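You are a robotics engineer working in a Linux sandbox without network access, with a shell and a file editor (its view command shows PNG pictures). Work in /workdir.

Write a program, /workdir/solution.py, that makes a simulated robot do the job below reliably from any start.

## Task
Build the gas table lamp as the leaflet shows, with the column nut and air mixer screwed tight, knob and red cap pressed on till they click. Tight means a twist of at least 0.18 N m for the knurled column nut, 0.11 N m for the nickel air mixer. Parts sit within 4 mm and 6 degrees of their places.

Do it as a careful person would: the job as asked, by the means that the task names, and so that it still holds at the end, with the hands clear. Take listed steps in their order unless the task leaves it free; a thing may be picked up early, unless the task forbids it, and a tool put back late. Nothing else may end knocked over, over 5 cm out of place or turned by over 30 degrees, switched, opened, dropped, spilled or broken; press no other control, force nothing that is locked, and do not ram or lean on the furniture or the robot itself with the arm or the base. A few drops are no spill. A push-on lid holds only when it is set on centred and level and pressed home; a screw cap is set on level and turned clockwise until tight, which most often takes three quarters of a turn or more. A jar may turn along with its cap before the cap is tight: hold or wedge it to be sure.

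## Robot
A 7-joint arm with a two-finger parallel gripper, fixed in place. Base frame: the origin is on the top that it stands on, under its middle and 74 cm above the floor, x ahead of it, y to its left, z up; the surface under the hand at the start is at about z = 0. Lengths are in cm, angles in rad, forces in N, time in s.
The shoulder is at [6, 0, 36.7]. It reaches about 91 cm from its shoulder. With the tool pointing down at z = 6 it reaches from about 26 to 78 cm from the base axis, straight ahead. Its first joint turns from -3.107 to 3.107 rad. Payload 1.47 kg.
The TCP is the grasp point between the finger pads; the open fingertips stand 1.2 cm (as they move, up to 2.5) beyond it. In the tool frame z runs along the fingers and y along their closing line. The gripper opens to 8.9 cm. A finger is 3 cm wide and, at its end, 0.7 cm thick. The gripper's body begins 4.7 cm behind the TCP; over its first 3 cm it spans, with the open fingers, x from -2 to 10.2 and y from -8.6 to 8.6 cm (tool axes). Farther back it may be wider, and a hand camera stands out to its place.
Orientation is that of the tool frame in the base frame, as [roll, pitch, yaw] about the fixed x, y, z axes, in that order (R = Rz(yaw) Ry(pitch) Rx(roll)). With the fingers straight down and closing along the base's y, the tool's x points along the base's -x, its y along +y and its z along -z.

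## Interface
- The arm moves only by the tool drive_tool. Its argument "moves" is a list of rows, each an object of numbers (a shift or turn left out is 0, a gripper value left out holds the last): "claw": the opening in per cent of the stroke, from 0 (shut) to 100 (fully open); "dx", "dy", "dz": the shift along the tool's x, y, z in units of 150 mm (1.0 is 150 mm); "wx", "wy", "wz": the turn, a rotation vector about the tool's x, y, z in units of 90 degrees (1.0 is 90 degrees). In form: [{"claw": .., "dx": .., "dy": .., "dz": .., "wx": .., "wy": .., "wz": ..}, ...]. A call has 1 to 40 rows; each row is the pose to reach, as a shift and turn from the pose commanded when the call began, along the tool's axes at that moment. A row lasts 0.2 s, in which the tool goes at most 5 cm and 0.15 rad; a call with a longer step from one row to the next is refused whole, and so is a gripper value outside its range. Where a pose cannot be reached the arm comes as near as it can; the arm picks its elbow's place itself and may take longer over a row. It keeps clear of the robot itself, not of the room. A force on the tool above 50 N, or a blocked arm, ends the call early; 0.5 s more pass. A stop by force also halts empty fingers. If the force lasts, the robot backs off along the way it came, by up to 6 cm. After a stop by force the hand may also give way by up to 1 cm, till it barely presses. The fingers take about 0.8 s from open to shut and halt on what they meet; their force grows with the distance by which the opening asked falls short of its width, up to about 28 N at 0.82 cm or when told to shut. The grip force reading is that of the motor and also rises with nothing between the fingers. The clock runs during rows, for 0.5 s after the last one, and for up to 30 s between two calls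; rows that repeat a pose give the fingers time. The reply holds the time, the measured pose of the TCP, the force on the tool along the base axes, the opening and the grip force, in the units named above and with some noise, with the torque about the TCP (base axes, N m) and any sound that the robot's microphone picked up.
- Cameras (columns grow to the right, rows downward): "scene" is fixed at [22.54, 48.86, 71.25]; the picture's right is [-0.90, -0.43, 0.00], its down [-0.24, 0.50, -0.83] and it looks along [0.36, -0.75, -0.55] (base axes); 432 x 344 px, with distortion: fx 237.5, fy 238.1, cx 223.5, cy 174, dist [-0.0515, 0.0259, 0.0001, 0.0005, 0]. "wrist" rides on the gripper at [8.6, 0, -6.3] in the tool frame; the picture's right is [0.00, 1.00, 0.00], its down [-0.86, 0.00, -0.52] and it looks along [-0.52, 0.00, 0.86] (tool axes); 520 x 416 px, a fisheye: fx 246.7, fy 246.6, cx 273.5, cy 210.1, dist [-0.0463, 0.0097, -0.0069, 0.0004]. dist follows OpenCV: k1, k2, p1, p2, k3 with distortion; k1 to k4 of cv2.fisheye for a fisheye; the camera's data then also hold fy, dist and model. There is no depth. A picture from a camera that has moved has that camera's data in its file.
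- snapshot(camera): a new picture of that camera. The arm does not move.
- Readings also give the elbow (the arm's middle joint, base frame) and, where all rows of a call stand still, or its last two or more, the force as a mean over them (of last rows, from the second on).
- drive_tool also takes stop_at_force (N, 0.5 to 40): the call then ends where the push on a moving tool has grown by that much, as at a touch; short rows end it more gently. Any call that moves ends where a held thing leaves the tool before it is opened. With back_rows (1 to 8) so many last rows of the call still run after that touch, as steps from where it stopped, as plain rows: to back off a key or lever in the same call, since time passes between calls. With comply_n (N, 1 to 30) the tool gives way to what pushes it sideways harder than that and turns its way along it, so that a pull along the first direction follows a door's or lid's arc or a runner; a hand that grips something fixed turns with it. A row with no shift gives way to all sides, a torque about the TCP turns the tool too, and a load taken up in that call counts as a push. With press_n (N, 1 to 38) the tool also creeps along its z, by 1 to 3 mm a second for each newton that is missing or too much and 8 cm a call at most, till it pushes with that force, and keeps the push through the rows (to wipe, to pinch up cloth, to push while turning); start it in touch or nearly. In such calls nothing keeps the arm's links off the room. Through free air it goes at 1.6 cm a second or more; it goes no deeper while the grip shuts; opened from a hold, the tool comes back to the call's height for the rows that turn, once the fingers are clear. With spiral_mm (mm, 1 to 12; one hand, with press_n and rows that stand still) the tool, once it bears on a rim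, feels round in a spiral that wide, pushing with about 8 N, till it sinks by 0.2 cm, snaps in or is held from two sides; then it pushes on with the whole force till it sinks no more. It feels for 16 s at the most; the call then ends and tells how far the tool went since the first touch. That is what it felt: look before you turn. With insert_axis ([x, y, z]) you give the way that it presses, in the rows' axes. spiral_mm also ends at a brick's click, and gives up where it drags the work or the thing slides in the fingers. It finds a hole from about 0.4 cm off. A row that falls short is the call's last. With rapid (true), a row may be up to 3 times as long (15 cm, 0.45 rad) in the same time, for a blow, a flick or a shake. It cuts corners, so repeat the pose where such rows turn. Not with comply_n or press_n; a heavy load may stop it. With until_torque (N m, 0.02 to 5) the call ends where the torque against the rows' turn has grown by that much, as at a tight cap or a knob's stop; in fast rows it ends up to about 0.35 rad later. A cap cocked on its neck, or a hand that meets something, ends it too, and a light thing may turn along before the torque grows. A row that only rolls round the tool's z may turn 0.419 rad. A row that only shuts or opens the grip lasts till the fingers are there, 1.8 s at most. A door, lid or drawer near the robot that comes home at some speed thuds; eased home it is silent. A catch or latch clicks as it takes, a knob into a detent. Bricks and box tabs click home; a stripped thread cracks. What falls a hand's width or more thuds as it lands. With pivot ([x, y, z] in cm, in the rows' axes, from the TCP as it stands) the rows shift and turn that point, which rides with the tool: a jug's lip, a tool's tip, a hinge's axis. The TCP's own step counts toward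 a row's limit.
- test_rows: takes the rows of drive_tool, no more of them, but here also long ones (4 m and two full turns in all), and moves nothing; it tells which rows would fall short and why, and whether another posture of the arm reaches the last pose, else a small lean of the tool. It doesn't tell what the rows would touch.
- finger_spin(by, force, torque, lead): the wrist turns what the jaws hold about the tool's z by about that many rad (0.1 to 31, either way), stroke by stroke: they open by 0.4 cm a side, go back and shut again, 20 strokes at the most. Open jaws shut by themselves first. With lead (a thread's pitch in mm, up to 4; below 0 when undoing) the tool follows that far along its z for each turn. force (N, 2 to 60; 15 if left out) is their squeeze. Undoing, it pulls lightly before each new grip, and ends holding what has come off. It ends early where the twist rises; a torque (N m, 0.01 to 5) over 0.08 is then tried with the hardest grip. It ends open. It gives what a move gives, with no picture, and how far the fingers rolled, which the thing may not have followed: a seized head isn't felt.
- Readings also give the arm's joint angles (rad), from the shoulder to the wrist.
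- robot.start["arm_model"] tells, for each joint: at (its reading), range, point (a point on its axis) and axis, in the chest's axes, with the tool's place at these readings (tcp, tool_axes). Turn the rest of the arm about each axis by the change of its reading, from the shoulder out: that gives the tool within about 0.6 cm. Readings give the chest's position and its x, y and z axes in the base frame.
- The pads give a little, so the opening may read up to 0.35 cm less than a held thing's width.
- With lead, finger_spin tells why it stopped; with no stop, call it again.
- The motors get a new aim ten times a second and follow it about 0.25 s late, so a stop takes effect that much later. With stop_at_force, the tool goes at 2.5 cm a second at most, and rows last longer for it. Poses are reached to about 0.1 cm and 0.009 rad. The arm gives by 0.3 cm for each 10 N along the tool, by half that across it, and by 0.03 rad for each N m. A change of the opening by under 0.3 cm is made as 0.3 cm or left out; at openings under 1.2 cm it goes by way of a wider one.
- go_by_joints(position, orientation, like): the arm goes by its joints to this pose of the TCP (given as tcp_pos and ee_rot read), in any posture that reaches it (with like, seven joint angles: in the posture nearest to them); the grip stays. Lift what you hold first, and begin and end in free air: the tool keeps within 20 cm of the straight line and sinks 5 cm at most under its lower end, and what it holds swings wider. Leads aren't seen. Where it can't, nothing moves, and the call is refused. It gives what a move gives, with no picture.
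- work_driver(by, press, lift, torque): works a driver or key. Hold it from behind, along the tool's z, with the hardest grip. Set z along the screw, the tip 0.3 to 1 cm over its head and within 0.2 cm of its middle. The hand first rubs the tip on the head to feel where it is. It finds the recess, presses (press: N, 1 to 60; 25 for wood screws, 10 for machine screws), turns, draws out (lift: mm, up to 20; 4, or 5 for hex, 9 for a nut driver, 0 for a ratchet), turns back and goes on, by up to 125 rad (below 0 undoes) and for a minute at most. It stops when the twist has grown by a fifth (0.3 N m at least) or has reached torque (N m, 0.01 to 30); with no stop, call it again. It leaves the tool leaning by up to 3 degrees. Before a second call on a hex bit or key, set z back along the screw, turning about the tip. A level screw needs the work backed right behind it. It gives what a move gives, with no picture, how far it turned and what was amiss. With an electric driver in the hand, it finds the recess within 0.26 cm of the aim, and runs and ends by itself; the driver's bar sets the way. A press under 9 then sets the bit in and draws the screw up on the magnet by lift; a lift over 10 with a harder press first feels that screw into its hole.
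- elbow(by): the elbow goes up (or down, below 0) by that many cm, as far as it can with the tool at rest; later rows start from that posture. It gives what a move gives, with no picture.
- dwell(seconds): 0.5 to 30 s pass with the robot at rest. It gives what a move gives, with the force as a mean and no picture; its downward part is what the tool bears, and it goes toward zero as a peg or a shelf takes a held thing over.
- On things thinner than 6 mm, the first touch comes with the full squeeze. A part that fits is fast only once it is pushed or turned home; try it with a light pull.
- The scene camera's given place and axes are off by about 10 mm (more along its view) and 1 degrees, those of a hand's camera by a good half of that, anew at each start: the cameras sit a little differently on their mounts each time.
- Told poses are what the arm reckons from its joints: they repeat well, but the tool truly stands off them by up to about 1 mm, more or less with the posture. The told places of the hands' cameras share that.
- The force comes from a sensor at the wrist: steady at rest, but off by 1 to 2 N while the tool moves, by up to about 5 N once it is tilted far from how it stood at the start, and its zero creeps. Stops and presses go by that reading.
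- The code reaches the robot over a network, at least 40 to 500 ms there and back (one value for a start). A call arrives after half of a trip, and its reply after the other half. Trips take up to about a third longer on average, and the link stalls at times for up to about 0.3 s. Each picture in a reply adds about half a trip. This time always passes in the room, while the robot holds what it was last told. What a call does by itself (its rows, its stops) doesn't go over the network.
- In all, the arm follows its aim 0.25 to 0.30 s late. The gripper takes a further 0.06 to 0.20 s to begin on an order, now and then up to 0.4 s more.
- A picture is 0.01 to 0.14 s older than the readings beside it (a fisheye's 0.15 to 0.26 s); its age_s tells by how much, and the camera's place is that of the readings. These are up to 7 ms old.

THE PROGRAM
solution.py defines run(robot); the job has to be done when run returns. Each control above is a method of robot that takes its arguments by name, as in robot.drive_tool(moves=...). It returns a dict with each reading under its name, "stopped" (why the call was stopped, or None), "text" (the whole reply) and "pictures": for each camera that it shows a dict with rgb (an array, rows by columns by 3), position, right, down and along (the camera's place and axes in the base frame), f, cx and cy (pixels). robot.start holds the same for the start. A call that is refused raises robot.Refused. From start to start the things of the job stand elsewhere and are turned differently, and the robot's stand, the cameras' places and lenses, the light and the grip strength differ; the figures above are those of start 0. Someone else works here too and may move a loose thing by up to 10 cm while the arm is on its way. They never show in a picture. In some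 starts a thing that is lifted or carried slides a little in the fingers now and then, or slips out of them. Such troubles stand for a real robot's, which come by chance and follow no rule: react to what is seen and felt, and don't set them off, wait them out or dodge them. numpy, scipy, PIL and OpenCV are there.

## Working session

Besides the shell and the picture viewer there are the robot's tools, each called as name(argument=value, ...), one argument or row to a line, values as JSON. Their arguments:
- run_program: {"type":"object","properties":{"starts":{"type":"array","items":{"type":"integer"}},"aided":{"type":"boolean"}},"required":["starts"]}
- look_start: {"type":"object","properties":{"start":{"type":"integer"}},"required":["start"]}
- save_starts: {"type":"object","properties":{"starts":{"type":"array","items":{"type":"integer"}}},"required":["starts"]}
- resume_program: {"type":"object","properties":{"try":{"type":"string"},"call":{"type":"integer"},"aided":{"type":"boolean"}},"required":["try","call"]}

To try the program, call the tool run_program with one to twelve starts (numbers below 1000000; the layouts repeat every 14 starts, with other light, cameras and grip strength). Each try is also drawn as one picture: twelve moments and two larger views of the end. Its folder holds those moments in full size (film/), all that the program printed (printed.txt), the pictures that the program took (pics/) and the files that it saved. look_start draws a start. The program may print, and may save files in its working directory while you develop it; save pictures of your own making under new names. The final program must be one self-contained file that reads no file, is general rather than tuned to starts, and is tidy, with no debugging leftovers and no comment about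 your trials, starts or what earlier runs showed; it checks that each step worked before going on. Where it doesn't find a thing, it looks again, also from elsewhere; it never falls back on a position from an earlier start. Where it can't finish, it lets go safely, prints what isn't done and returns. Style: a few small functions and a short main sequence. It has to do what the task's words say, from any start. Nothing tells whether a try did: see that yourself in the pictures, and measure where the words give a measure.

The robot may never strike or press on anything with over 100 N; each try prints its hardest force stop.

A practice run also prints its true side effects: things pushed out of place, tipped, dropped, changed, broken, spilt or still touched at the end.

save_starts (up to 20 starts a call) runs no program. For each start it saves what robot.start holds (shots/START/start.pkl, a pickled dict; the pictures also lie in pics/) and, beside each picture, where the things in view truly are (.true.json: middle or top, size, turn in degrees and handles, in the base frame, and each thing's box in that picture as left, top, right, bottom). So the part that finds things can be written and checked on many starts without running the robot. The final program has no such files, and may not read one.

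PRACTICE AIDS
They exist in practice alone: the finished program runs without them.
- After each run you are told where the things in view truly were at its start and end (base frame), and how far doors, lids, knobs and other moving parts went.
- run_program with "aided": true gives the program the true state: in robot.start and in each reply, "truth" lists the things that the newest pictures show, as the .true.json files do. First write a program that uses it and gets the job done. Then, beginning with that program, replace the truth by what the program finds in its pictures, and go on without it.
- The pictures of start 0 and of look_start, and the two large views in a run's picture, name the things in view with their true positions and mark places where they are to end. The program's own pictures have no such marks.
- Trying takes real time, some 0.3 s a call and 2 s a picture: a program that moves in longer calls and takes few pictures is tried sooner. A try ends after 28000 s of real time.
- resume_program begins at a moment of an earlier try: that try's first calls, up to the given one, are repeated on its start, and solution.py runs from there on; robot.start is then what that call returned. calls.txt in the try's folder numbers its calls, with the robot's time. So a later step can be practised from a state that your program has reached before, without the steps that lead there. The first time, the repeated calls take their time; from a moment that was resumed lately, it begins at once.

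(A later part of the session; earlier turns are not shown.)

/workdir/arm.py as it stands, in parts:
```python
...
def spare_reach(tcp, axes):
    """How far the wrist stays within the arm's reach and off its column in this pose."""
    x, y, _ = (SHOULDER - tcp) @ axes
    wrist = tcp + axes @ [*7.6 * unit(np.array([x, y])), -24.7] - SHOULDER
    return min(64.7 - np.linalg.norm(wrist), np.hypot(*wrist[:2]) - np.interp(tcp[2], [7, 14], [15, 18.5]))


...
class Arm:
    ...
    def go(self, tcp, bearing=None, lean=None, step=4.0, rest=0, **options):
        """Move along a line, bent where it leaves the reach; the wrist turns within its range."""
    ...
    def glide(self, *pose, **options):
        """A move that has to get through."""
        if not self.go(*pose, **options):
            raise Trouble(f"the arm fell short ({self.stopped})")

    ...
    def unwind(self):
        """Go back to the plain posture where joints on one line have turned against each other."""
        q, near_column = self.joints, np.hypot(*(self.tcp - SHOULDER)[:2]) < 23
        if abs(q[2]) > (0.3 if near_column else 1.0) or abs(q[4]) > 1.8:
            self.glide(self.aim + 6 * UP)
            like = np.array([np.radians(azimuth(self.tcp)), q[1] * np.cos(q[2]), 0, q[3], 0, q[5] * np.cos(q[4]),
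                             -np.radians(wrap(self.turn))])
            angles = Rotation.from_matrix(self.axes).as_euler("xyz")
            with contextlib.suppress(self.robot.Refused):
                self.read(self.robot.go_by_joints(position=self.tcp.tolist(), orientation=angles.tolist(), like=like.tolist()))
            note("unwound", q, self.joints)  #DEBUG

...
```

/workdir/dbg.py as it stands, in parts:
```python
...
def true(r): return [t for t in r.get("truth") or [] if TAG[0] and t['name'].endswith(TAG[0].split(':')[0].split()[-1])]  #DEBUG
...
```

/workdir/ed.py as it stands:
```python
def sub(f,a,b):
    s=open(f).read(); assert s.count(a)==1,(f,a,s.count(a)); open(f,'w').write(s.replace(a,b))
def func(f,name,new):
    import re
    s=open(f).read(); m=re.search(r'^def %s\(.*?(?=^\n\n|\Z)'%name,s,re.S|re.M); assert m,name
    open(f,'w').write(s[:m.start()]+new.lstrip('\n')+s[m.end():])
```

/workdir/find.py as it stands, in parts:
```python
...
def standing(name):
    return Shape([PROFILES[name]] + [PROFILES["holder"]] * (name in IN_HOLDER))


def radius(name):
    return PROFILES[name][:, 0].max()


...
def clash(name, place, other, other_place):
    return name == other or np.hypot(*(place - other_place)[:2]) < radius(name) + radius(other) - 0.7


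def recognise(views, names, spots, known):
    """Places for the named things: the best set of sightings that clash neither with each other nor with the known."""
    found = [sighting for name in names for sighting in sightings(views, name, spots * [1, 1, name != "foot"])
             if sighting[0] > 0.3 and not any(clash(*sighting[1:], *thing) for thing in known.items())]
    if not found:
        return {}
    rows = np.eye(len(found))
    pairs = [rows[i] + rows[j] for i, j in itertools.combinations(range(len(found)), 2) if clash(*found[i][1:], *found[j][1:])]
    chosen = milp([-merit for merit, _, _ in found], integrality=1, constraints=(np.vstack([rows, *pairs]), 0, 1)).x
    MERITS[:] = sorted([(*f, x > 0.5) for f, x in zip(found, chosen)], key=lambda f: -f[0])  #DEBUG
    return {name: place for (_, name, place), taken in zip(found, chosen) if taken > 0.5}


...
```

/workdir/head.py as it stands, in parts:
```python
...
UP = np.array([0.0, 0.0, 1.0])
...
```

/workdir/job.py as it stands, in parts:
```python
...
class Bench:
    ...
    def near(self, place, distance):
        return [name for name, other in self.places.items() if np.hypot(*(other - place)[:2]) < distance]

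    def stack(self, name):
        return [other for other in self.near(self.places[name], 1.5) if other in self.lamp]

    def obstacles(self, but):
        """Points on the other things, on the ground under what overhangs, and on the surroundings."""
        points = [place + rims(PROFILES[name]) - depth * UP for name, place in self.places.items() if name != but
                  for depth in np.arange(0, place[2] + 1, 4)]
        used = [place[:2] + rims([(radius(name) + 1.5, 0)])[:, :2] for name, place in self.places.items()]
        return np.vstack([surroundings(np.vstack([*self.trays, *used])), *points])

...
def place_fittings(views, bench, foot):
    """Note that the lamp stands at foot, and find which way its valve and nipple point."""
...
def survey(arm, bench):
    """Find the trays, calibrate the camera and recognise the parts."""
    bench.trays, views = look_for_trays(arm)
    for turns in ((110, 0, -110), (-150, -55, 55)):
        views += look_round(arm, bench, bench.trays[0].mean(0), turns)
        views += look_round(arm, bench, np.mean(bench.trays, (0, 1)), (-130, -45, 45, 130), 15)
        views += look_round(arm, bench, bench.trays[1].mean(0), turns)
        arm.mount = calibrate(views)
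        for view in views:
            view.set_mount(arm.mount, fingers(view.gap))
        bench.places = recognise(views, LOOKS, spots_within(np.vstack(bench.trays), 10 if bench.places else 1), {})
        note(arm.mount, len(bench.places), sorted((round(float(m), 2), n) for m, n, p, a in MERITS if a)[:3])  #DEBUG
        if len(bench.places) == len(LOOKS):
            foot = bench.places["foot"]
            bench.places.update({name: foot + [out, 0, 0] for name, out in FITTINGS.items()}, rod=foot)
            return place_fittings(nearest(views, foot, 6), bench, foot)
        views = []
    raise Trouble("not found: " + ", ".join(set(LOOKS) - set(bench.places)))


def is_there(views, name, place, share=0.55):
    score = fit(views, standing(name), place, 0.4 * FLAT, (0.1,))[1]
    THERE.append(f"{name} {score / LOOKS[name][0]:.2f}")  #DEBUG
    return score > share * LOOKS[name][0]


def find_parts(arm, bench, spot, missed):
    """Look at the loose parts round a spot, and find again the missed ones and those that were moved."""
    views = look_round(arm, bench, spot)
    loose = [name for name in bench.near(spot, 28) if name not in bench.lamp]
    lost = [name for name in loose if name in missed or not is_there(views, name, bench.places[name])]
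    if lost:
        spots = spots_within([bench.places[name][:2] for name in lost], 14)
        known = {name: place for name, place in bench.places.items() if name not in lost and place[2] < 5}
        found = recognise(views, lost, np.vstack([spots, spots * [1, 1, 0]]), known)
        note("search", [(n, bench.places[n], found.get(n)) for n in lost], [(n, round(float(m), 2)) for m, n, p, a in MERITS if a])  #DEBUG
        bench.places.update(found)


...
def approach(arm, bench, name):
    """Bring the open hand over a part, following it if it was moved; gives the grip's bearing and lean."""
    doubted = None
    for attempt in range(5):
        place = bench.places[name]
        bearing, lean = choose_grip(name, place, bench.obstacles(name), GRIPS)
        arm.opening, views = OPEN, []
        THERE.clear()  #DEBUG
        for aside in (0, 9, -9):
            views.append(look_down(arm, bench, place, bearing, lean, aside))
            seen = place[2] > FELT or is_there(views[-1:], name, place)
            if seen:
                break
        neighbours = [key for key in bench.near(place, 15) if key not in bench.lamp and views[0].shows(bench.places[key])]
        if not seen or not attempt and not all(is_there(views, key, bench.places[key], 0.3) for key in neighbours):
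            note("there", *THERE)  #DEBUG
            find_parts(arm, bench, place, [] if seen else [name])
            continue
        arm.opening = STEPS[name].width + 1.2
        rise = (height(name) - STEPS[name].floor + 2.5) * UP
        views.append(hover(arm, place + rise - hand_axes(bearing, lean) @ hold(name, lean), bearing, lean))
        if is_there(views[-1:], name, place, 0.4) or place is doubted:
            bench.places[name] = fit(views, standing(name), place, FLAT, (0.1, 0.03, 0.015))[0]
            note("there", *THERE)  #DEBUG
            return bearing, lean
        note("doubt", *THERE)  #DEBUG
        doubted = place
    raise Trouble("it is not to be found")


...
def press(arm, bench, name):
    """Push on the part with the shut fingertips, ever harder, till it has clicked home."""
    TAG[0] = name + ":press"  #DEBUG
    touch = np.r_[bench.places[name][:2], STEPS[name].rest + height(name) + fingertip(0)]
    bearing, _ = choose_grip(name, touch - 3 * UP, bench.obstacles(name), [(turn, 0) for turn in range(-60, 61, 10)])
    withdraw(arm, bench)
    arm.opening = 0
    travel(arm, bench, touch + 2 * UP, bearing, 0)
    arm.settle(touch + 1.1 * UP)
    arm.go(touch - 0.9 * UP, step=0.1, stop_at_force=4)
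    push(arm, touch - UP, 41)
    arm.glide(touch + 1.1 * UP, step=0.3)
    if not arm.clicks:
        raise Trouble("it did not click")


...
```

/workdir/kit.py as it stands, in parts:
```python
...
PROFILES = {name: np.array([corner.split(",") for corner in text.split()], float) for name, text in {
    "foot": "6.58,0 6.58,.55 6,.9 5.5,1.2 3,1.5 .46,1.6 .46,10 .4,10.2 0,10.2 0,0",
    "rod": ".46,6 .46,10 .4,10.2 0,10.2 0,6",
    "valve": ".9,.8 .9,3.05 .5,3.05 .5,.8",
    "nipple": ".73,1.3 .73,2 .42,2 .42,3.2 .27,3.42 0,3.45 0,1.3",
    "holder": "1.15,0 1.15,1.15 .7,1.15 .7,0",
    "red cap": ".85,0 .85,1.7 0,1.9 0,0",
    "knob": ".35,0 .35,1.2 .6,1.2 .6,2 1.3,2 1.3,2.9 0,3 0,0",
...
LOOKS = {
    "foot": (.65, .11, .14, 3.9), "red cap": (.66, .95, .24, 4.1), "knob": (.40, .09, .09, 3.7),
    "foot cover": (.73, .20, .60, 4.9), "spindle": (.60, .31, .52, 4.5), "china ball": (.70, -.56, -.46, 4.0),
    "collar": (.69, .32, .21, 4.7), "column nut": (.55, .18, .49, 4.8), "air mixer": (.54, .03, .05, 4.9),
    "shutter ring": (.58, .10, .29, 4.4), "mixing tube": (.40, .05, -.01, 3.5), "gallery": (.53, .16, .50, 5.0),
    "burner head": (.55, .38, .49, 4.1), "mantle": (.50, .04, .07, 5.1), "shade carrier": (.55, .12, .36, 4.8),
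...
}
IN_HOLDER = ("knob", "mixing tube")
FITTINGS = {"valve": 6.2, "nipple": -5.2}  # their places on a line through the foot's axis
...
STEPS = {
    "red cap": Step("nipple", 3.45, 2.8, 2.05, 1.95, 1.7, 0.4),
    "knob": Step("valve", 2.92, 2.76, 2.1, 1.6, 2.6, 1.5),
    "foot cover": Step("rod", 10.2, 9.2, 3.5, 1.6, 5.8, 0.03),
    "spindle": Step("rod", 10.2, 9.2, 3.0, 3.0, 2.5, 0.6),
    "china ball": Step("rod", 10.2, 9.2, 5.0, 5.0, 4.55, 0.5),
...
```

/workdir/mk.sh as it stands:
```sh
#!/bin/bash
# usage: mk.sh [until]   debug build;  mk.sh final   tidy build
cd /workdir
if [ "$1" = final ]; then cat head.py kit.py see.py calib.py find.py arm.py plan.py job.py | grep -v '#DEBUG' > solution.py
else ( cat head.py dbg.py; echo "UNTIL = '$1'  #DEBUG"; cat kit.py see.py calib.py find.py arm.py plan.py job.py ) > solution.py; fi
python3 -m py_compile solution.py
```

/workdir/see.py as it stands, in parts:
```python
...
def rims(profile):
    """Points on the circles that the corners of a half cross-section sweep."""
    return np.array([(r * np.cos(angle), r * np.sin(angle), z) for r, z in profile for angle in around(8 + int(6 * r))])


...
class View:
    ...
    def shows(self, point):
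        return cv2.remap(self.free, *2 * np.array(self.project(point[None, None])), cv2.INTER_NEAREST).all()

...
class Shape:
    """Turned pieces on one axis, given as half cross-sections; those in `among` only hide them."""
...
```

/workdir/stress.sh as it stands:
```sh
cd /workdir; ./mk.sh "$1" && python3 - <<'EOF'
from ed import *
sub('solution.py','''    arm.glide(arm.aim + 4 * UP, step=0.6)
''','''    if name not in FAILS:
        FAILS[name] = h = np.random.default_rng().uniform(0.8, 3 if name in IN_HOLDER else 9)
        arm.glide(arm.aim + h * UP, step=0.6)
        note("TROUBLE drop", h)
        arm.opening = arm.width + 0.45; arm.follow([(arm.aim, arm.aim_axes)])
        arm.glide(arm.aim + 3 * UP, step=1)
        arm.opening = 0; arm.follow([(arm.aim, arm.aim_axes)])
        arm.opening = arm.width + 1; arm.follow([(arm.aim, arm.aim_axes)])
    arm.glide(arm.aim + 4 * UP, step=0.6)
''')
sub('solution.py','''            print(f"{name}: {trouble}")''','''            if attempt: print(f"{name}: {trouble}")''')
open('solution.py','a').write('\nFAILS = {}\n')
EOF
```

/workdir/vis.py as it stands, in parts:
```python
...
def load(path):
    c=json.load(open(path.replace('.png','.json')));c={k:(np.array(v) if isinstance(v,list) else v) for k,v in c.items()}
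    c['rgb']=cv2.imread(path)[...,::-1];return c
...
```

```bash
cd /workdir && python3 - <<'EOF'
import json,glob,numpy as np
for s in range(14):
    for f in glob.glob(f'shots/{s}/pics/*scene.true.json')+glob.glob(f'shots/{s}/*scene.true.json'):
        T=json.load(open(f))
        T=T if isinstance(T,list) else T.get('things',T)
        out=[]
        for t in T:
            c=t.get('centre') or t.get('middle')
            if c is None: continue
            r=np.hypot(c[0]-6,c[1])
            if 'foot' in t['name'] and 'cover' not in t['name']: out.insert(0,f"FOOT {r:.1f}")
            elif r<27: out.append(f"{t['name'].split()[-1]} {r:.1f}")
        print(s,out)
        break
EOF
grep -n "106\|107\|108" runs/029_start63/calls.txt | cut -c1-400 | head; ls runs/029_start63
```

```text
0 ['FOOT 48.8', 'cover 26.1', 'carrier 19.1']
1 ['FOOT 48.1', 'cover 26.2', 'carrier 18.6']
2 ['FOOT 48.3', 'carrier 19.2']
3 ['FOOT 47.8', 'cover 25.5', 'carrier 18.5']
4 ['FOOT 43.4', 'cover 23.5', 'carrier 17.2']
5 ['FOOT 46.3', 'carrier 18.9']
6 ['FOOT 46.7', 'cover 26.4', 'carrier 19.0']
7 ['FOOT 48.4', 'cover 26.0', 'carrier 18.5']
8 ['FOOT 47.9', 'carrier 18.5']
9 ['FOOT 44.6', 'cover 25.2', 'carrier 15.7']
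10 ['FOOT 46.1', 'cover 26.4', 'carrier 18.7']
11 ['FOOT 45.6', 'cover 26.3', 'carrier 18.9']
12 ['FOOT 47.3', 'carrier 19.7']
13 ['FOOT 45.5', 'carrier 18.1']
36:36 106.0 s drive_tool
106:106 226.5 s drive_tool
107:107 228.2 s drive_tool
108:108 230.3 s drive_tool
423:423 1061.5 s drive_tool
424:424 1061.7 s snapshot
425:425 1064.0 s drive_tool
426:426 1064.3 s snapshot
427:427 1069.2 s drive_tool
428:428 1074.1 s drive_tool
calls.txt
film
film.png
pics
printed.txt
solution.py
```

```bash
cd /workdir && python3 - <<'EOF'
from ed import *
sub('kit.py','''    "holder": "1.15,0 1.15,1.15 .7,1.15 .7,0",
''','''    "knob holder": "1.15,0 1.15,1.15 .7,1.15 .7,0",
    "tube holder": "1.15,0 1.15,1.15 .7,1.15 .7,0",
''')
sub('kit.py','IN_HOLDER = ("knob", "mixing tube")','HOLDERS = {"knob": "knob holder", "mixing tube": "tube holder"}  # fixed to the trays')
sub('find.py','''Shape([PROFILES[name]] + [PROFILES["holder"]] * (name in IN_HOLDER))''','''Shape([PROFILES[piece] for piece in (name, HOLDERS.get(name)) if piece])''')
sub('find.py','''    return name == other or np.hypot(*(place - other_place)[:2]) < radius(name) + radius(other) - 0.7
''','''    overlap = radius(name) + radius(other) - np.hypot(*(place - other_place)[:2])
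    return name == other or other != HOLDERS.get(name) and overlap > 0.7 * (other in LOOKS)
''')
sub('job.py','''    def stack(self, name):''','''    def loose(self, place, distance):
        return [name for name in self.near(place, distance) if name in STEPS and name not in self.lamp]

    def stack(self, name):''')
sub('job.py','''    loose = [name for name in bench.near(spot, 28) if name not in bench.lamp]
    lost = [name for name in loose if name in missed or not is_there(views, name, bench.places[name])]
''','''    lost = [name for name in bench.loose(spot, 28) if name in missed or not is_there(views, name, bench.places[name])]
''')
sub('job.py','''[key for key in bench.near(place, 15) if key not in bench.lamp and views[0].shows(bench.places[key])]''','''[key for key in bench.loose(place, 15) if views[0].shows(bench.places[key])]''')
sub('job.py','''            return place_fittings(nearest''','''            bench.places.update({holder: bench.places[name] for name, holder in HOLDERS.items()})
            return place_fittings(nearest''')
sub('find.py','if sighting[0] > 0.3 and','if sighting[0] > 0.45 and')
sub('arm.py','np.interp(tcp[2], [7, 14], [15, 18.5])','np.interp(tcp[2], [7, 14, 24, 35], [15, 18.5, 18.5, 21])')
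sub('arm.py','            self.glide(self.aim + 6 * UP)','            self.go(self.aim + 6 * UP)')
sub('stress.sh','IN_HOLDER','HOLDERS')
EOF
grep -n "holder\|HOLDER" *.py | grep -v "^solution\|job_old" | cut -c1-200; cat t_find.py; cat runs/029_start63/printed.txt runs/029_start70/printed.txt; grep -h '^\* [0-9]*  ' runs/02[3-8]*/log.txt | cut -c1-200 | head -40
```

```text
find.py:6:    return Shape([PROFILES[piece] for piece in (name, HOLDERS.get(name)) if piece])
find.py:51:    return name == other or other != HOLDERS.get(name) and overlap > 0.7 * (other in LOOKS)
job.py:116:            bench.places.update({holder: bench.places[name] for name, holder in HOLDERS.items()})
kit.py:10:    "knob holder": "1.15,0 1.15,1.15 .7,1.15 .7,0",
kit.py:11:    "tube holder": "1.15,0 1.15,1.15 .7,1.15 .7,0",
kit.py:42:HOLDERS = {"knob": "knob holder", "mixing tube": "tube holder"}  # fixed to the trays
t_h.py:6:    for n in IN_HOLDER:
t_h.py:7:        alone=Shape([PROFILES[n]],[PROFILES['holder']])
for f in 'see const0 dbg arm kit calib'.split(): exec(open(f+'.py').read())
import json,sys
def truth(s):
    T={}
    for c in ('wrist','scene'):
        for t in json.load(open(f'shots/{s%14}/pics/000_{c}.true.json'))['things']: T[t['name']]=t
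    out={n:np.array(t['centre'][:2]) for k,t in T.items() for n in PROFILES if k.endswith(n)}
    a=np.radians(T['bronze spindle']['yaw']+90);R=np.array([[np.cos(a),-np.sin(a)],[np.sin(a),np.cos(a)]])
    out['air mixer']=out['spindle']+R@[7,0];out['knob']=out['column nut']+R@[0,-6.6];out['red cap']=out['burner head']+R@[0,-6.6];out.setdefault('mixing tube',out['mantle']+R@[7,0])
    a=np.radians(T['table lamp foot']['yaw']);d=np.array([np.cos(a),np.sin(a)]);out['foot']=out['foot']-1.4*d;out['valve']=out['foot']+6.2*d;out['nipple']=out['foot']-5.2*d
    return out
if __name__=='__main__':
  M={}
  for s in (0,4,5,8,9,6):
    S=pickle.load(open(f'runs/007_start{s}/shots.pkl','rb'))
    m=M[s]=calibrate([View(*x[1:]) for x in S]);views=[View(*x[1:5],m) for x in S];T=truth(s)
    E=[]
    for n,p in T.items():
        p=np.r_[p,0 if n in('foot','valve','nipple') else .9]
        vs=sorted(views,key=lambda v:np.linalg.norm(v.eye-p))[:6]
        q,sc=fit(vs,PROFILES[n],p,np.eye(3)*.3,(.06,.015));E.append([*(q-p),sc])
    E=np.array(E);print(s,m[:3],E.mean(0),E.std(0));print('  z',E[:,2]);print('  s',E[:,3])
  print(list(T))
  pickle.dump(M,open('mounts.pkl','wb'))
knob: the arm fell short (None)
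red cap: it does not go in
* 16  unwound [-2.119, 0.295, 1.119, 2.243, -0.733, 0.705, 1.309] [-1.011, 0.017, -0.014, 2.224, -0.267, 0.731, 0.956]
* 26  [ 8.57  0.22 -5.55 -0.43 -0.42  1.54] 19 [(0.87, 'gallery'), (0.9, 'mixing tube'), (0.92, 'shade')]
* 24  [ 8.64  0.39 -6.45 -0.42 -0.42  1.53] 19 [(0.78, 'mixing tube'), (0.83, 'gallery'), (0.88, 'shade')]
* 24  [ 9.67  0.3  -6.19 -0.44 -0.43  1.53] 19 [(0.84, 'gallery'), (0.9, 'shade'), (0.91, 'shutter ring')]
* 16  unwound [-2.094, 0.291, 1.087, 2.239, -0.717, 0.696, 1.297] [-1.1, 0.024, 0.075, 2.217, -0.284, 0.731, 0.969]
* 26  [ 8.86  0.43 -6.62 -0.42 -0.44  1.52] 19 [(0.86, 'shade'), (0.87, 'mixing tube'), (0.9, 'gallery')]
* 24  [ 9.17  0.49 -6.61 -0.43 -0.44  1.51] 19 [(0.91, 'gallery'), (0.94, 'shade'), (0.95, 'mixing tube')]
* 20  unwound [-2.14, 0.311, 1.203, 2.211, -0.096, 0.977, -2.161] [-1.059, 0.033, 0.072, 2.126, 0.211, 1.162, -2.377]
* 26  [ 8.92  0.38 -6.48 -0.42 -0.42  1.52] 19 [(0.95, 'mixing tube'), (0.96, 'shutter ring'), (0.97, 'column nut')]
* 24  [ 9.78 -0.18 -7.16 -0.43 -0.43  1.52] 19 [(0.73, 'mixing tube'), (0.8, 'gallery'), (0.84, 'shade')]
* 20  unwound [-2.168, 0.41, 1.271, 2.187, -0.216, 1.0, -2.065] [-0.946, 0.047, -0.023, 2.107, 0.211, 1.166, -2.374]
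* 26  [ 8.51  0.69 -5.95 -0.44 -0.42  1.53] 19 [(0.93, 'shutter ring'), (0.97, 'collar'), (0.97, 'red cap')]
* 20  unwound [-2.25, 0.325, 1.271, 2.325, -0.246, 0.545, -0.607] [-1.18, -0.019, 0.194, 2.265, 0.269, 0.719, -0.955]
* 28  [ 9.55 -0.19 -5.99 -0.42 -0.41  1.53] 19 [(0.75, 'gallery'), (0.85, 'mixing tube'), (0.87, 'shutter ring')]
* 14  unwound [-2.358, 0.225, 1.309, 2.265, -0.471, 1.058, 2.597] [-1.164, -0.038, 0.086, 2.208, -0.213, 1.148, 2.377]
* 26  [ 9.65 -0.28 -7.16 -0.43 -0.42  1.53] 19 [(0.8, 'mixing tube'), (0.82, 'shade'), (0.86, 'column nut')]
* 24  [ 8.9   0.01 -5.96 -0.43 -0.42  1.53] 19 [(0.82, 'shutter ring'), (0.83, 'gallery'), (0.85, 'mixing tube')]
* 24  [ 9.88 -0.28 -7.14 -0.42 -0.43  1.53] 15 [(0.88, 'gallery'), (0.94, 'shade'), (0.95, 'shutter ring')]
* 45  [ 9.89 -0.27 -7.14 -0.42 -0.43  1.53] 19 [(0.84, 'mixing tube'), (0.92, 'gallery'), (0.93, 'shade')]
* 24  [ 8.12  0.52 -6.71 -0.43 -0.44  1.54] 19 [(0.85, 'mixing tube'), (0.88, 'shade'), (0.9, 'mantle')]
* 24  [ 9.21 -0.42 -6.02 -0.43 -0.42  1.52] 19 [(0.78, 'mixing tube'), (0.9, 'red cap'), (0.9, 'shade')]
* 20  unwound [-2.203, 0.433, 1.272, 2.175, -0.236, 1.007, -2.053] [-1.005, 0.054, 0.0, 2.101, 0.218, 1.162, -2.381]
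* 26  [ 8.23  0.26 -6.65 -0.41 -0.43  1.53] 19 [(0.76, 'mixing tube'), (0.88, 'shade'), (0.89, 'foot')]
* 24  [ 9.23 -0.21 -6.88 -0.44 -0.43  1.54] 19 [(0.88, 'mixing tube'), (0.9, 'gallery'), (0.91, 'shade')]
* 24  [ 8.38 -0.23 -5.58 -0.43 -0.41  1.53] 19 [(0.64, 'mixing tube'), (0.76, 'gallery'), (0.76, 'shade')]
* 24  [ 9.21 -0.42 -6.01 -0.43 -0.42  1.52] 19 [(0.77, 'mixing tube'), (0.87, 'red cap'), (0.88, 'shade')]
```

```bash
cd /workdir && python3 - <<'EOF'
from ed import *
sub('job.py','''        points = [place + rims(PROFILES[name]) - depth * UP for name, place in self.places.items() if name != but
                  for depth in np.arange(0, place[2] + 1, 4)]''','''        points = [place + rims(PROFILES[name]) - depth * UP for name, place in self.places.items()
                  if name not in (but, HOLDERS.get(but)) for depth in np.arange(0, place[2] + 1, 4)]''')
EOF
./mk.sh "foot cover"
```

```text
(no output)
```

run_program(
  starts=[63,70],
  aided=true,
)

```text
start 63: the program ran to its end; ended at 229 s after 110 calls; force stops 0; side effects: none; picture: runs/032_start63/film.png
truly, at the start (base frame, cm): table lamp foot middle [34.3, -39.3, 5.1], turned -84.0 degrees; brass foot cover middle [20.5, -21.6, 1.6], turned -90.0 degrees; bronze spindle middle [21.3, -54.0, 1.9], turned -90.0 degrees; blue china ball middle [35.4, -61.2, 2.4], turned -90.0 degrees; copper collar middle [21.3, -60.6, 1.4], turned -90.0 degrees; air shutter ring middle [28.3, -60.6, 1.7], turned -90.0 degrees; blued mixing tube middle [42.3, -73.8, 3.3], turned -90.0 degrees; pierced gallery middle [30.5, -21.6, 1.8], turned -90.0 degrees; bronze burner head middle [28.3, -67.2, 1.9], turned -90.0 degrees; white lamp mantle middle [35.3, -73.8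, 3.4], turned -90.0 degrees; shade carrier middle [23.0, -7.3, 1.5], turned -90.0 degrees; glass chimney middle [43.0, -62.6, 5.9], turned -90.0 degrees; green glass shade middle [38.2, -7.4, 4.3], turned -90.0 degrees; nickel shade crown middle [40.5, -21.7, 1.5], turned -90.0 degrees; copper smoke cowl middle [38.8, -54.0, 2.5], turned -90.0 degrees; knurled column nut middle [21.3, -67.2, 2.2], turned -90.0 degrees
truly, at the end (base frame, cm): table lamp foot middle [34.3, -39.3, 5.1], turned -84.0 degrees; brass foot cover middle [20.5, -21.6, 1.6], turned -90.0 degrees; bronze spindle middle [21.3, -54.0, 1.9], turned -90.0 degrees; blue china ball middle [35.4, -61.2, 2.4], turned -90.0 degrees; copper collar middle [21.3, -60.6, 1.4], turned -90.0 degrees; air shutter ring middle [28.3, -60.6, 1.7], turned -90.0 degrees; pierced gallery middle [30.5, -21.6, 1.8], turned -90.0 degrees; bronze burner head middle [28.3, -67.2, 1.9], turned -90.0 degrees; white lamp mantle middle [35.3, -73.8, 3.4], turned -90.0 degrees; shade carrier middle [23.0, -7.3, 1.5], turned -90.0 degrees; glass chimney middle [43.0, -62.6, 5.9], turned -90.0 degrees; green glass shade middle [38.2, -7.4, 4.3], turned -90.0 degrees; nickel shade crown middle [40.5, -21.7, 1.5], turned -90.0 degrees; copper smoke cowl middle [38.8, -54.0, 2.5], turned -90.0 degrees; knurled column nut middle [21.3, -67.2, 2.2], turned -90.0 degrees; nickel air mixer middle [28.3, -54.0, 2.3], turned -90.0 degrees

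start 70: the program ran to its end; ended at 227 s after 127 calls; force stops 0; side effects: none; picture: runs/032_start70/film.png
truly, at the start (base frame, cm): table lamp foot middle [33.2, -40.5, 5.1], turned -91.0 degrees; brass foot cover middle [19.0, -22.6, 1.6], turned -97.0 degrees; bronze spindle middle [19.2, -53.7, 1.9], turned -90.0 degrees; blue china ball middle [33.3, -61.0, 2.4], turned -90.0 degrees; copper collar middle [19.2, -60.3, 1.4], turned -90.0 degrees; air shutter ring middle [26.2, -60.3, 1.7], turned -90.0 degrees; blued mixing tube middle [40.1, -73.6, 3.3], turned -90.0 degrees; pierced gallery middle [29.0, -23.7, 1.8], turned -97.0 degrees; bronze burner head middle [26.2, -66.9, 1.9], turned -90.0 degrees; white lamp mantle middle [33.1, -73.6, 3.4], turned -90.0 degrees; shade carrier middle [23.1, -8.6, 1.5], turned -97.0 degrees; glass chimney middle [40.9, -62.4, 5.9], turned -90.0 degrees; green glass shade middle [38.2, -10.4, 4.3], turned -97.0 degrees; nickel shade crown middle [38.9, -24.9, 1.5], turned -97.0 degrees; copper smoke cowl middle [36.7, -53.8, 2.5], turned -90.0 degrees; knurled column nut middle [19.2, -66.9, 2.2], turned -90.0 degrees
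truly, at the end (base frame, cm): table lamp foot middle [33.2, -40.5, 5.1], turned -91.0 degrees; brass foot cover middle [19.0, -22.6, 1.6], turned -97.0 degrees; bronze spindle middle [19.2, -53.7, 1.9], turned -90.0 degrees; blue china ball middle [33.3, -61.0, 2.4], turned -90.0 degrees; copper collar middle [19.2, -60.3, 1.4], turned -90.0 degrees; air shutter ring middle [26.2, -60.3, 1.7], turned -90.0 degrees; pierced gallery middle [29.0, -23.7, 1.8], turned -97.0 degrees; bronze burner head middle [26.2, -66.9, 1.9], turned -90.0 degrees; white lamp mantle middle [33.1, -73.6, 3.4], turned -90.0 degrees; shade carrier middle [23.1, -8.6, 1.5], turned -97.0 degrees; glass chimney middle [40.9, -62.4, 5.9], turned -90.0 degrees; green glass shade middle [38.2, -10.4, 4.3], turned -97.0 degrees; nickel shade crown middle [38.9, -24.9, 1.5], turned -97.0 degrees; copper smoke cowl middle [36.7, -53.8, 2.5], turned -90.0 degrees; knurled column nut middle [19.2, -66.9, 2.2], turned -90.0 degrees; nickel air mixer middle [26.2, -53.7, 2.3], turned -90.0 degrees
```

```bash
cd /workdir && grep '^\*' runs/032_start70/log.txt | grep "red cap" | cut -c1-170; echo; grep 'knob:press' runs/032_start63/log.txt | cut -c1-200 | tail -12; sed -n 100,110p runs/029_start63/calls.txt
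```

```text
* 24  [ 7.85 -0.03 -6.25 -0.43 -0.43  1.52] 19 [(0.82, 'mixing tube'), (0.83, 'red cap'), (0.85, 'shutter ring')]
* 24 red cap:pick grip 0.00 16 room 1.01
* 26 red cap:pick there red cap 1.23 red cap 1.23 knob 0.83 china ball 0.27
* 33 red cap:pick grip 0.00 16 room 1.01
* 38 red cap:pick there red cap 1.21 red cap 0.83
* 41 red cap:pick gap 1.31 grip [-0.58 -0.    3.16]
* 42 red cap:put grip -10.00 16 room 0.76
* 48 red cap:put whole [ 33.41 -34.04   0.  ] 0.35 [0.55, 0.32]
* 48 red cap:put mate [ 33.41 -34.05   0.  ]
* 50 red cap:lower down [ 33.46 -34.02   3.04] [0.1 0.2 0.8]
* 54 red cap:lower down [ 33.41 -34.     2.05] [-0.1  0.1  1.3]
* 56 red cap:lower pressed 0.30 4.60 0 [ 0.03 -0.04] [-0.9  0.3]
* 57 red cap:lower pressed 0.29 10.40 0 [ 0.03 -0.04] [-1.9  1.6]
* 58 red cap:lower pressed 0.29 13.50 0 [ 0.02 -0.05] [-1.7  1.4]
* 59 red cap:lower rest [ 0.    0.01 -0.  ]
* 60 red cap:press grip 0.00 0 room 0.78
* 67 red cap:press pressed 1.11 5.20 0 [ 0.01 -0.03] [-1.4  0.2]
* 68 red cap:press pressed 1.10 12.00 0 [ 0.01 -0.06] [-1.8  2.1]
* 69 red cap:press pressed 1.10 15.60 0 [-0.01 -0.05] [-3.2  0.8]
* 70 red cap:press pressed 1.09 21.90 0 [-0.01 -0.06] [-3.7  2.7]
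* 71 red cap:press pressed 1.08 25.00 0 [-0.02 -0.05] [-3.4  1.1]
* 72 red cap:press pressed 0.99 27.60 1 [-0.05 -0.05] [-2.8  2.4]
* 76 red cap:check over seat 0.05 0.86 0 [([2.0, 3.9], 0)]

* 98 knob:press pressed 1.08 3.60 0 [ 0.02 -0.03] [-0.1  0.4]
   99 knob:press t=210.5 [34.89, -44.11, 7.59] [3.142, -0.002, -0.992] F=[-1.7, 2.5, 9.5] M=[0.11, 0.11, 0.0] J=[-1.04, 0.61, 0.04, 2.0, -0.05, 0.53, 0.04] g=0.0 22.6 
* 99 knob:press pressed 1.06 9.50 0 [ 0.01 -0.05] [-1.7  2.5]
   100 knob:press t=212.0 [34.87, -44.12, 7.57] [3.14, -0.001, -0.993] F=[-2.4, 2.5, 12.7] M=[0.13, 0.16, 0.0] J=[-1.04, 0.61, 0.04, 2.0, -0.05, 0.53, 0.04] g=0.0 21.9 
* 100 knob:press pressed 1.04 12.70 0 [-0.01 -0.06] [-2.4  2.5]
   101 knob:press t=213.5 [34.82, -44.08, 7.5] [3.142, -0.009, -0.993] F=[-1.7, 1.5, 14.5] M=[0.06, 0.07, 0.0] J=[-1.04, 0.6, 0.04, 2.01, -0.05, 0.52, 0.04] g=0.0 22.3 
* 101 knob:press pressed 0.97 14.50 0 [-0.06 -0.02] [-1.7  1.5]
   102 knob:press t=215.0 [34.83, -44.08, 7.45] [3.14, -0.009, -0.993] F=[-3.1, 2.2, 18.1] M=[0.11, 0.14, -0.01] J=[-1.03, 0.61, 0.04, 2.01, -0.05, 0.52, 0.04] g=0.0 21.5 
* 102 knob:press pressed 0.92 18.10 0 [-0.05 -0.02] [-3.1  2.2]
   103 knob:press t=216.5 [34.81, -44.08, 7.09] [3.14, -0.011, -0.993] F=[-1.5, 0.0, 15.4] M=[0.1, 0.14, 0.0] J=[-1.03, 0.61, 0.04, 2.01, -0.05, 0.51, 0.04] g=0.0 21.9 heard: snap
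* 103 knob:press pressed 0.56 15.40 1 [-0.07 -0.02] [-1.5  0. ]
   104 knob:press t=219.2 [34.88, -44.07, 8.67] [-3.14, -0.002, -0.993] F=[0.1, -0.1, -0.2] M=[0.01, 0.02, 0.0] J=[-1.04, 0.58, 0.04, 2.01, -0.04, 0.56, 0.03] g=0.0 23.2 
100 215.2 s drive_tool
101 216.6 s drive_tool
102 218.6 s drive_tool
103 220.1 s drive_tool
104 221.8 s drive_tool
105 223.3 s drive_tool
106 226.5 s drive_tool
107 228.2 s drive_tool
108 230.3 s drive_tool
109 231.7 s drive_tool
110 235.8 s drive_tool
```

```bash
cd /workdir && cat > solution.py <<'EOF'
def run(robot):
    r=robot.start
    print(r['text'][:600])
    r=robot.snapshot(camera='wrist')
    for t in r.get('truth') or []:
        if any(k in t['name'] for k in ('cap','knob','lamp foot')): print({k:v for k,v in t.items() if k in('name','centre','tilt','foot_top_z','yaw')})
EOF
sed -n 36,60p runs/029_start70/calls.txt | tr '\n' ';'; sed -n 88,112p runs/029_start63/calls.txt | tr '\n' ';'
```

```text
36 98.9 s drive_tool;37 100.3 s drive_tool;38 100.4 s snapshot;39 103.0 s drive_tool;40 104.7 s drive_tool;41 105.9 s drive_tool;42 107.9 s drive_tool;43 109.4 s drive_tool;44 112.4 s drive_tool;45 113.6 s drive_tool;46 113.7 s snapshot;47 114.9 s drive_tool;48 116.3 s drive_tool;49 116.4 s snapshot;50 118.3 s drive_tool;51 121.1 s drive_tool;52 122.0 s drive_tool;53 122.8 s drive_tool;54 123.8 s drive_tool;55 126.8 s drive_tool;56 127.6 s drive_tool;57 128.4 s drive_tool;58 129.4 s drive_tool;59 132.3 s drive_tool;60 133.3 s drive_tool;88 195.6 s drive_tool;89 196.7 s drive_tool;90 197.9 s drive_tool;91 199.8 s drive_tool;92 201.1 s drive_tool;93 202.5 s drive_tool;94 204.2 s drive_tool;95 205.8 s drive_tool;96 209.3 s drive_tool;97 210.8 s drive_tool;98 212.3 s drive_tool;99 213.8 s drive_tool;100 215.2 s drive_tool;101 216.6 s drive_tool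;102 218.6 s drive_tool;103 220.1 s drive_tool;104 221.8 s drive_tool;105 223.3 s drive_tool;106 226.5 s drive_tool;107 228.2 s drive_tool;108 230.3 s drive_tool;109 231.7 s drive_tool;110 235.8 s drive_tool;111 236.1 s snapshot;112 240.7 s drive_tool;
```

resume_program(
  try="029_start70",
  call=52,
  aided=true,
)

```text
start 70: the program ran to its end; ended at 122 s after 1 calls; force stops 0; side effects: tl stop is still touched; picture: runs/033_start70/film.png
truly, at the start (base frame, cm): table lamp foot middle [33.2, -40.5, 5.1], turned -91.0 degrees; brass foot cover middle [19.0, -22.6, 1.6], turned -97.0 degrees; bronze spindle middle [19.2, -53.7, 1.9], turned -90.0 degrees; blue china ball middle [33.3, -61.0, 2.4], turned -90.0 degrees; copper collar middle [19.2, -60.3, 1.4], turned -90.0 degrees; air shutter ring middle [26.2, -60.3, 1.7], turned -90.0 degrees; blued mixing tube middle [40.1, -73.6, 3.3], turned -90.0 degrees; pierced gallery middle [29.0, -23.7, 1.8], turned -97.0 degrees; bronze burner head middle [26.2, -66.9, 1.9], turned -90.0 degrees; white lamp mantle middle [33.1, -73.6, 3.4], turned -90.0 degrees; shade carrier middle [23.1, -8.6, 1.5], turned -97.0 degrees; glass chimney middle [40.9, -62.4, 5.9], turned -90.0 degrees; green glass shade middle [38.2, -10.4, 4.3], turned -97.0 degrees; nickel shade crown middle [38.9, -24.9, 1.5], turned -97.0 degrees; copper smoke cowl middle [36.7, -53.8, 2.5], turned -90.0 degrees; knurled column nut middle [19.2, -66.9, 2.2], turned -90.0 degrees
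truly, at the end (base frame, cm): table lamp foot middle [33.2, -40.5, 5.1], turned -91.0 degrees; brass foot cover middle [19.0, -22.6, 1.6], turned -97.0 degrees; bronze spindle middle [19.2, -53.7, 1.9], turned -90.0 degrees; air shutter ring middle [26.2, -60.3, 1.7], turned -90.0 degrees; pierced gallery middle [29.0, -23.7, 1.8], turned -97.0 degrees; shade carrier middle [23.1, -8.6, 1.5], turned -97.0 degrees; glass chimney middle [40.9, -62.4, 5.9], turned -90.0 degrees; green glass shade middle [38.2, -10.4, 4.3], turned -97.0 degrees; nickel shade crown middle [38.9, -24.9, 1.5], turned -97.0 degrees; copper smoke cowl middle [36.7, -53.8, 2.5], turned -90.0 degrees; nickel air mixer middle [26.2, -53.7, 2.3], turned -90.0 degrees; red test point cap middle [33.4, -34.0, 4.2], turned -76.0 degrees; lamp shade parts board middle [30.0, -15.0, 0.5], turned -97.0 degrees; gas table lamp leaflet middle [57.0, -39.0, 13.3], turned -90.0 degrees; lamp burner parts board middle [29.7, -63.7, 1.0], turned -90.0 degrees
time: 122.0
tcp_pos: [33.22, -33.83, 6.42]
ee_rot: [-3.142, -0.277, -1.065]
wrist_force: [0.1, 0.4, 0.8]
moment: [-0.01, 0.04, -0.02]
finger_gap: 1.66
grip_force: 28.2
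joint angles: [-0.737, 0.45, -0.246, 2.532, -0.606, -0.129, 0.731]
elbow: [17.99, -12.59, 60.89]
joints allow a turn about the tool's z of: [4.014, -4.538]
chest position: [-0.01, 0.01, 36.71]
chest axes: [[1.0, 0.0, 0.0], [0.0, 1.0, 0.0], [0.0, 0.0, 1.0]]
{'name': 'table lamp foot', 'centre': [33.2, -40.5, 5.1], 'yaw': -91.0, 'tilt': 0, 'foot_top_z': [0.0, 10.2]}
{'name': 'red test point cap', 'centre': [33.4, -34.0, 4.2], 'yaw': -76.0, 'tilt': 0, 'foot_top_z': [3.2, 5.1]}
```

resume_program(
  try="029_start63",
  call=106,
  aided=true,
)

```text
start 63: the program ran to its end; ended at 227 s after 1 calls; force stops 0; side effects: none; picture: runs/034_start63/film.png
truly, at the start (base frame, cm): table lamp foot middle [34.3, -39.3, 5.1], turned -84.0 degrees; brass foot cover middle [20.5, -21.6, 1.6], turned -90.0 degrees; bronze spindle middle [21.3, -54.0, 1.9], turned -90.0 degrees; blue china ball middle [35.4, -61.2, 2.4], turned -90.0 degrees; copper collar middle [21.3, -60.6, 1.4], turned -90.0 degrees; air shutter ring middle [28.3, -60.6, 1.7], turned -90.0 degrees; blued mixing tube middle [42.3, -73.8, 3.3], turned -90.0 degrees; pierced gallery middle [30.5, -21.6, 1.8], turned -90.0 degrees; bronze burner head middle [28.3, -67.2, 1.9], turned -90.0 degrees; white lamp mantle middle [35.3, -73.8, 3.4], turned -90.0 degrees; shade carrier middle [23.0, -7.3, 1.5], turned -90.0 degrees; glass chimney middle [43.0, -62.6, 5.9], turned -90.0 degrees; green glass shade middle [38.2, -7.4, 4.3], turned -90.0 degrees; nickel shade crown middle [40.5, -21.7, 1.5], turned -90.0 degrees; copper smoke cowl middle [38.8, -54.0, 2.5], turned -90.0 degrees; knurled column nut middle [21.3, -67.2, 2.2], turned -90.0 degrees
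truly, at the end (base frame, cm): table lamp foot middle [34.3, -39.3, 5.1], turned -84.0 degrees; brass foot cover middle [20.5, -21.6, 1.6], turned -90.0 degrees; bronze spindle middle [21.3, -54.0, 1.9], turned -90.0 degrees; blue china ball middle [35.4, -61.2, 2.4], turned -90.0 degrees; copper collar middle [21.3, -60.6, 1.4], turned -90.0 degrees; air shutter ring middle [28.3, -60.6, 1.7], turned -90.0 degrees; pierced gallery middle [30.5, -21.6, 1.8], turned -90.0 degrees; bronze burner head middle [28.3, -67.2, 1.9], turned -90.0 degrees; shade carrier middle [23.0, -7.3, 1.5], turned -90.0 degrees; glass chimney middle [43.0, -62.6, 5.9], turned -90.0 degrees; green glass shade middle [38.2, -7.4, 4.3], turned -90.0 degrees; nickel shade crown middle [40.5, -21.7, 1.5], turned -90.0 degrees; copper smoke cowl middle [38.8, -54.0, 2.5], turned -90.0 degrees; knurled column nut middle [21.3, -67.2, 2.2], turned -90.0 degrees; nickel air mixer middle [28.3, -54.0, 2.3], turned -90.0 degrees; black gas knob middle [34.8, -44.0, 3.2], turned -68.0 degrees
time: 226.5
tcp_pos: [35.03, -44.44, 9.41]
ee_rot: [3.138, -0.007, -0.993]
wrist_force: [0.3, -0.4, -0.6]
moment: [0.06, 0.03, 0.0]
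finger_gap: 0.0
grip_force: 22.9
joint angles: [-1.054, 0.569, 0.063, 1.998, -0.068, 0.569, 0.049]
elbow: [16.29, -17.41, 58.59]
joints allow a turn about the tool's z of: [3.665, -3.665]
chest position: [0.0, 0.01, 36.71]
chest axes: [[1.0, 0.0, 0.0], [0.0, 1.0, 0.0], [0.0, 0.0, 1.0]]
{'name': 'table lamp foot', 'centre': [34.3, -39.3, 5.1], 'yaw': -84.0, 'tilt': 0, 'foot_top_z': [0.0, 10.2]}
```

```bash
cd /workdir && cat > solution.py <<'EOF'
def run(robot):
    r=robot.start
    print(r['tcp_pos'],r['ee_rot'],r['wrist_force'],r['joint angles'],r.get('stopped'))
    r=robot.snapshot(camera='wrist')
    for t in r.get('truth') or []:
        if any(k in t['name'] for k in ('cap','knob','lamp foot')): print({k:v for k,v in t.items() if k in('name','centre','tilt','foot_top_z','yaw')})
EOF
sed -n 60,160p runs/029_start70/calls.txt | sed 's/ s drive_tool//' | tr '\n' ';'
```

```text
60 133.3;61 134.1;62 135.2;63 138.2;64 139.0;65 139.9;66 141.1;67 142.1;68 143.2;69 146.2;70 147.1;71 147.9;72 148.9;73 151.5;74 152.4;75 153.2;76 154.2;77 155.3;78 156.3;79 157.3;80 160.3;81 161.2;82 162.0;83 163.2;84 164.3;85 167.1;86 167.9;87 168.7;88 169.9;89 171.0;90 173.7;91 174.5;92 175.3;93 176.6;94 179.5;95 180.3;96 181.1;97 182.4;98 184.8;99 185.6;100 186.4;101 187.6;102 190.4;103 191.2;104 192.1;105 193.3;106 194.3;107 197.0;108 197.8;109 198.7;110 199.9;111 200.9;112 202.0;113 204.8;114 205.6;115 206.4;116 207.7;117 210.7;118 211.5;119 212.3;120 213.6;121 214.6;122 217.2;123 218.0;124 218.8;125 220.5;126 221.9;127 225.7;128 225.8 s snapshot;129 230.0;130 230.1 s snapshot;131 234.3;132 234.4 s snapshot;133 239.9;134 240.0 s snapshot;135 241.2;136 242.6;137 242.7 s snapshot;138 244.6;139 247.6;140 248.4;141 249.3;142 250.3;143 251.3;144 252.4;145 253.4;146 257.6;147 258.4;148 259.7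;149 260.9;150 261.9;151 262.8;152 264.0;153 265.9;154 267.0;155 268.3;156 269.7;157 271.1;158 274.3;159 275.5;160 276.8;
```

resume_program(
  try="029_start70",
  call=59,
  aided=true,
)

```text
start 70: the program ran to its end; ended at 133 s after 1 calls; force stops 0; side effects: tl stop is still touched; picture: runs/035_start70/film.png
truly, at the start (base frame, cm): table lamp foot middle [33.2, -40.5, 5.1], turned -91.0 degrees; brass foot cover middle [19.0, -22.6, 1.6], turned -97.0 degrees; bronze spindle middle [19.2, -53.7, 1.9], turned -90.0 degrees; blue china ball middle [33.3, -61.0, 2.4], turned -90.0 degrees; copper collar middle [19.2, -60.3, 1.4], turned -90.0 degrees; air shutter ring middle [26.2, -60.3, 1.7], turned -90.0 degrees; blued mixing tube middle [40.1, -73.6, 3.3], turned -90.0 degrees; pierced gallery middle [29.0, -23.7, 1.8], turned -97.0 degrees; bronze burner head middle [26.2, -66.9, 1.9], turned -90.0 degrees; white lamp mantle middle [33.1, -73.6, 3.4], turned -90.0 degrees; shade carrier middle [23.1, -8.6, 1.5], turned -97.0 degrees; glass chimney middle [40.9, -62.4, 5.9], turned -90.0 degrees; green glass shade middle [38.2, -10.4, 4.3], turned -97.0 degrees; nickel shade crown middle [38.9, -24.9, 1.5], turned -97.0 degrees; copper smoke cowl middle [36.7, -53.8, 2.5], turned -90.0 degrees; knurled column nut middle [19.2, -66.9, 2.2], turned -90.0 degrees
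truly, at the end (base frame, cm): table lamp foot middle [33.2, -40.5, 5.1], turned -91.0 degrees; brass foot cover middle [19.0, -22.6, 1.6], turned -97.0 degrees; bronze spindle middle [19.2, -53.7, 1.9], turned -90.0 degrees; air shutter ring middle [26.2, -60.3, 1.7], turned -90.0 degrees; pierced gallery middle [29.0, -23.7, 1.8], turned -97.0 degrees; shade carrier middle [23.1, -8.6, 1.5], turned -97.0 degrees; glass chimney middle [40.9, -62.4, 5.9], turned -90.0 degrees; green glass shade middle [38.2, -10.4, 4.3], turned -97.0 degrees; nickel shade crown middle [38.9, -24.9, 1.5], turned -97.0 degrees; copper smoke cowl middle [36.7, -53.8, 2.5], turned -90.0 degrees; nickel air mixer middle [26.2, -53.7, 2.3], turned -90.0 degrees; red test point cap middle [33.4, -34.0, 4.2], turned -76.0 degrees; lamp shade parts board middle [30.0, -15.0, 0.5], turned -97.0 degrees; gas table lamp leaflet middle [57.0, -39.0, 13.3], turned -90.0 degrees; lamp burner parts board middle [29.7, -63.7, 1.0], turned -90.0 degrees
[33.22, -33.87, 6.46] [-3.142, -0.277, -1.065] [0.0, 0.8, 1.3] [-0.74, 0.449, -0.243, 2.532, -0.597, -0.127, 0.723] stopped in row 12: the force on the tool changed by as much as was asked; the commanded pose now lies on the row's line, as far along as the tool got
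{'name': 'table lamp foot', 'centre': [33.2, -40.5, 5.1], 'yaw': -91.0, 'tilt': 0, 'foot_top_z': [0.0, 10.2]}
{'name': 'red test point cap', 'centre': [33.4, -34.0, 4.2], 'yaw': -76.0, 'tilt': 0, 'foot_top_z': [3.2, 5.2]}
```

resume_program(
  try="029_start70",
  call=122,
  aided=true,
)

```text
start 70: the program ran to its end; ended at 217 s after 1 calls; force stops 0; side effects: tl stop is still touched; picture: runs/036_start70/film.png
truly, at the start (base frame, cm): table lamp foot middle [33.2, -40.5, 5.1], turned -91.0 degrees; brass foot cover middle [19.0, -22.6, 1.6], turned -97.0 degrees; bronze spindle middle [19.2, -53.7, 1.9], turned -90.0 degrees; blue china ball middle [33.3, -61.0, 2.4], turned -90.0 degrees; copper collar middle [19.2, -60.3, 1.4], turned -90.0 degrees; air shutter ring middle [26.2, -60.3, 1.7], turned -90.0 degrees; blued mixing tube middle [40.1, -73.6, 3.3], turned -90.0 degrees; pierced gallery middle [29.0, -23.7, 1.8], turned -97.0 degrees; bronze burner head middle [26.2, -66.9, 1.9], turned -90.0 degrees; white lamp mantle middle [33.1, -73.6, 3.4], turned -90.0 degrees; shade carrier middle [23.1, -8.6, 1.5], turned -97.0 degrees; glass chimney middle [40.9, -62.4, 5.9], turned -90.0 degrees; green glass shade middle [38.2, -10.4, 4.3], turned -97.0 degrees; nickel shade crown middle [38.9, -24.9, 1.5], turned -97.0 degrees; copper smoke cowl middle [36.7, -53.8, 2.5], turned -90.0 degrees; knurled column nut middle [19.2, -66.9, 2.2], turned -90.0 degrees
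truly, at the end (base frame, cm): table lamp foot middle [33.2, -40.4, 5.1], turned -91.0 degrees; brass foot cover middle [19.0, -22.6, 1.6], turned -97.0 degrees; bronze spindle middle [19.2, -53.7, 1.9], turned -90.0 degrees; air shutter ring middle [26.2, -60.3, 1.7], turned -90.0 degrees; pierced gallery middle [29.0, -23.7, 1.8], turned -97.0 degrees; shade carrier middle [23.1, -8.6, 1.5], turned -97.0 degrees; glass chimney middle [40.9, -62.4, 5.9], turned -90.0 degrees; green glass shade middle [38.2, -10.4, 4.3], turned -97.0 degrees; nickel shade crown middle [38.9, -24.9, 1.5], turned -97.0 degrees; copper smoke cowl middle [36.7, -53.8, 2.5], turned -90.0 degrees; nickel air mixer middle [26.2, -53.7, 2.3], turned -90.0 degrees; red test point cap middle [33.3, -34.2, 4.3], turned -76.0 degrees; lamp shade parts board middle [30.0, -15.0, 0.5], turned -97.0 degrees; gas table lamp leaflet middle [57.0, -39.0, 13.3], turned -90.0 degrees; lamp burner parts board middle [29.7, -63.7, 1.0], turned -90.0 degrees
[33.17, -34.05, 6.6] [-3.142, -0.277, -1.065] [0.0, 0.2, 1.1] [-0.749, 0.443, -0.229, 2.536, -0.546, -0.122, 0.674] stopped in row 10: the force on the tool changed by as much as was asked; the commanded pose now lies on the row's line, as far along as the tool got
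{'name': 'table lamp foot', 'centre': [33.2, -40.4, 5.1], 'yaw': -91.0, 'tilt': 0, 'foot_top_z': [0.0, 10.2]}
{'name': 'red test point cap', 'centre': [33.3, -34.2, 4.3], 'yaw': -76.0, 'tilt': 1, 'foot_top_z': [3.4, 5.3]}
```

```bash
cd /workdir && python3 - <<'EOF'
from ed import *
sub('job.py','    arm.glide(touch + 1.1 * UP, step=0.3)','    arm.go(touch + 1.1 * UP, step=0.3)')
EOF
./mk.sh
```

```text
(no output)
```

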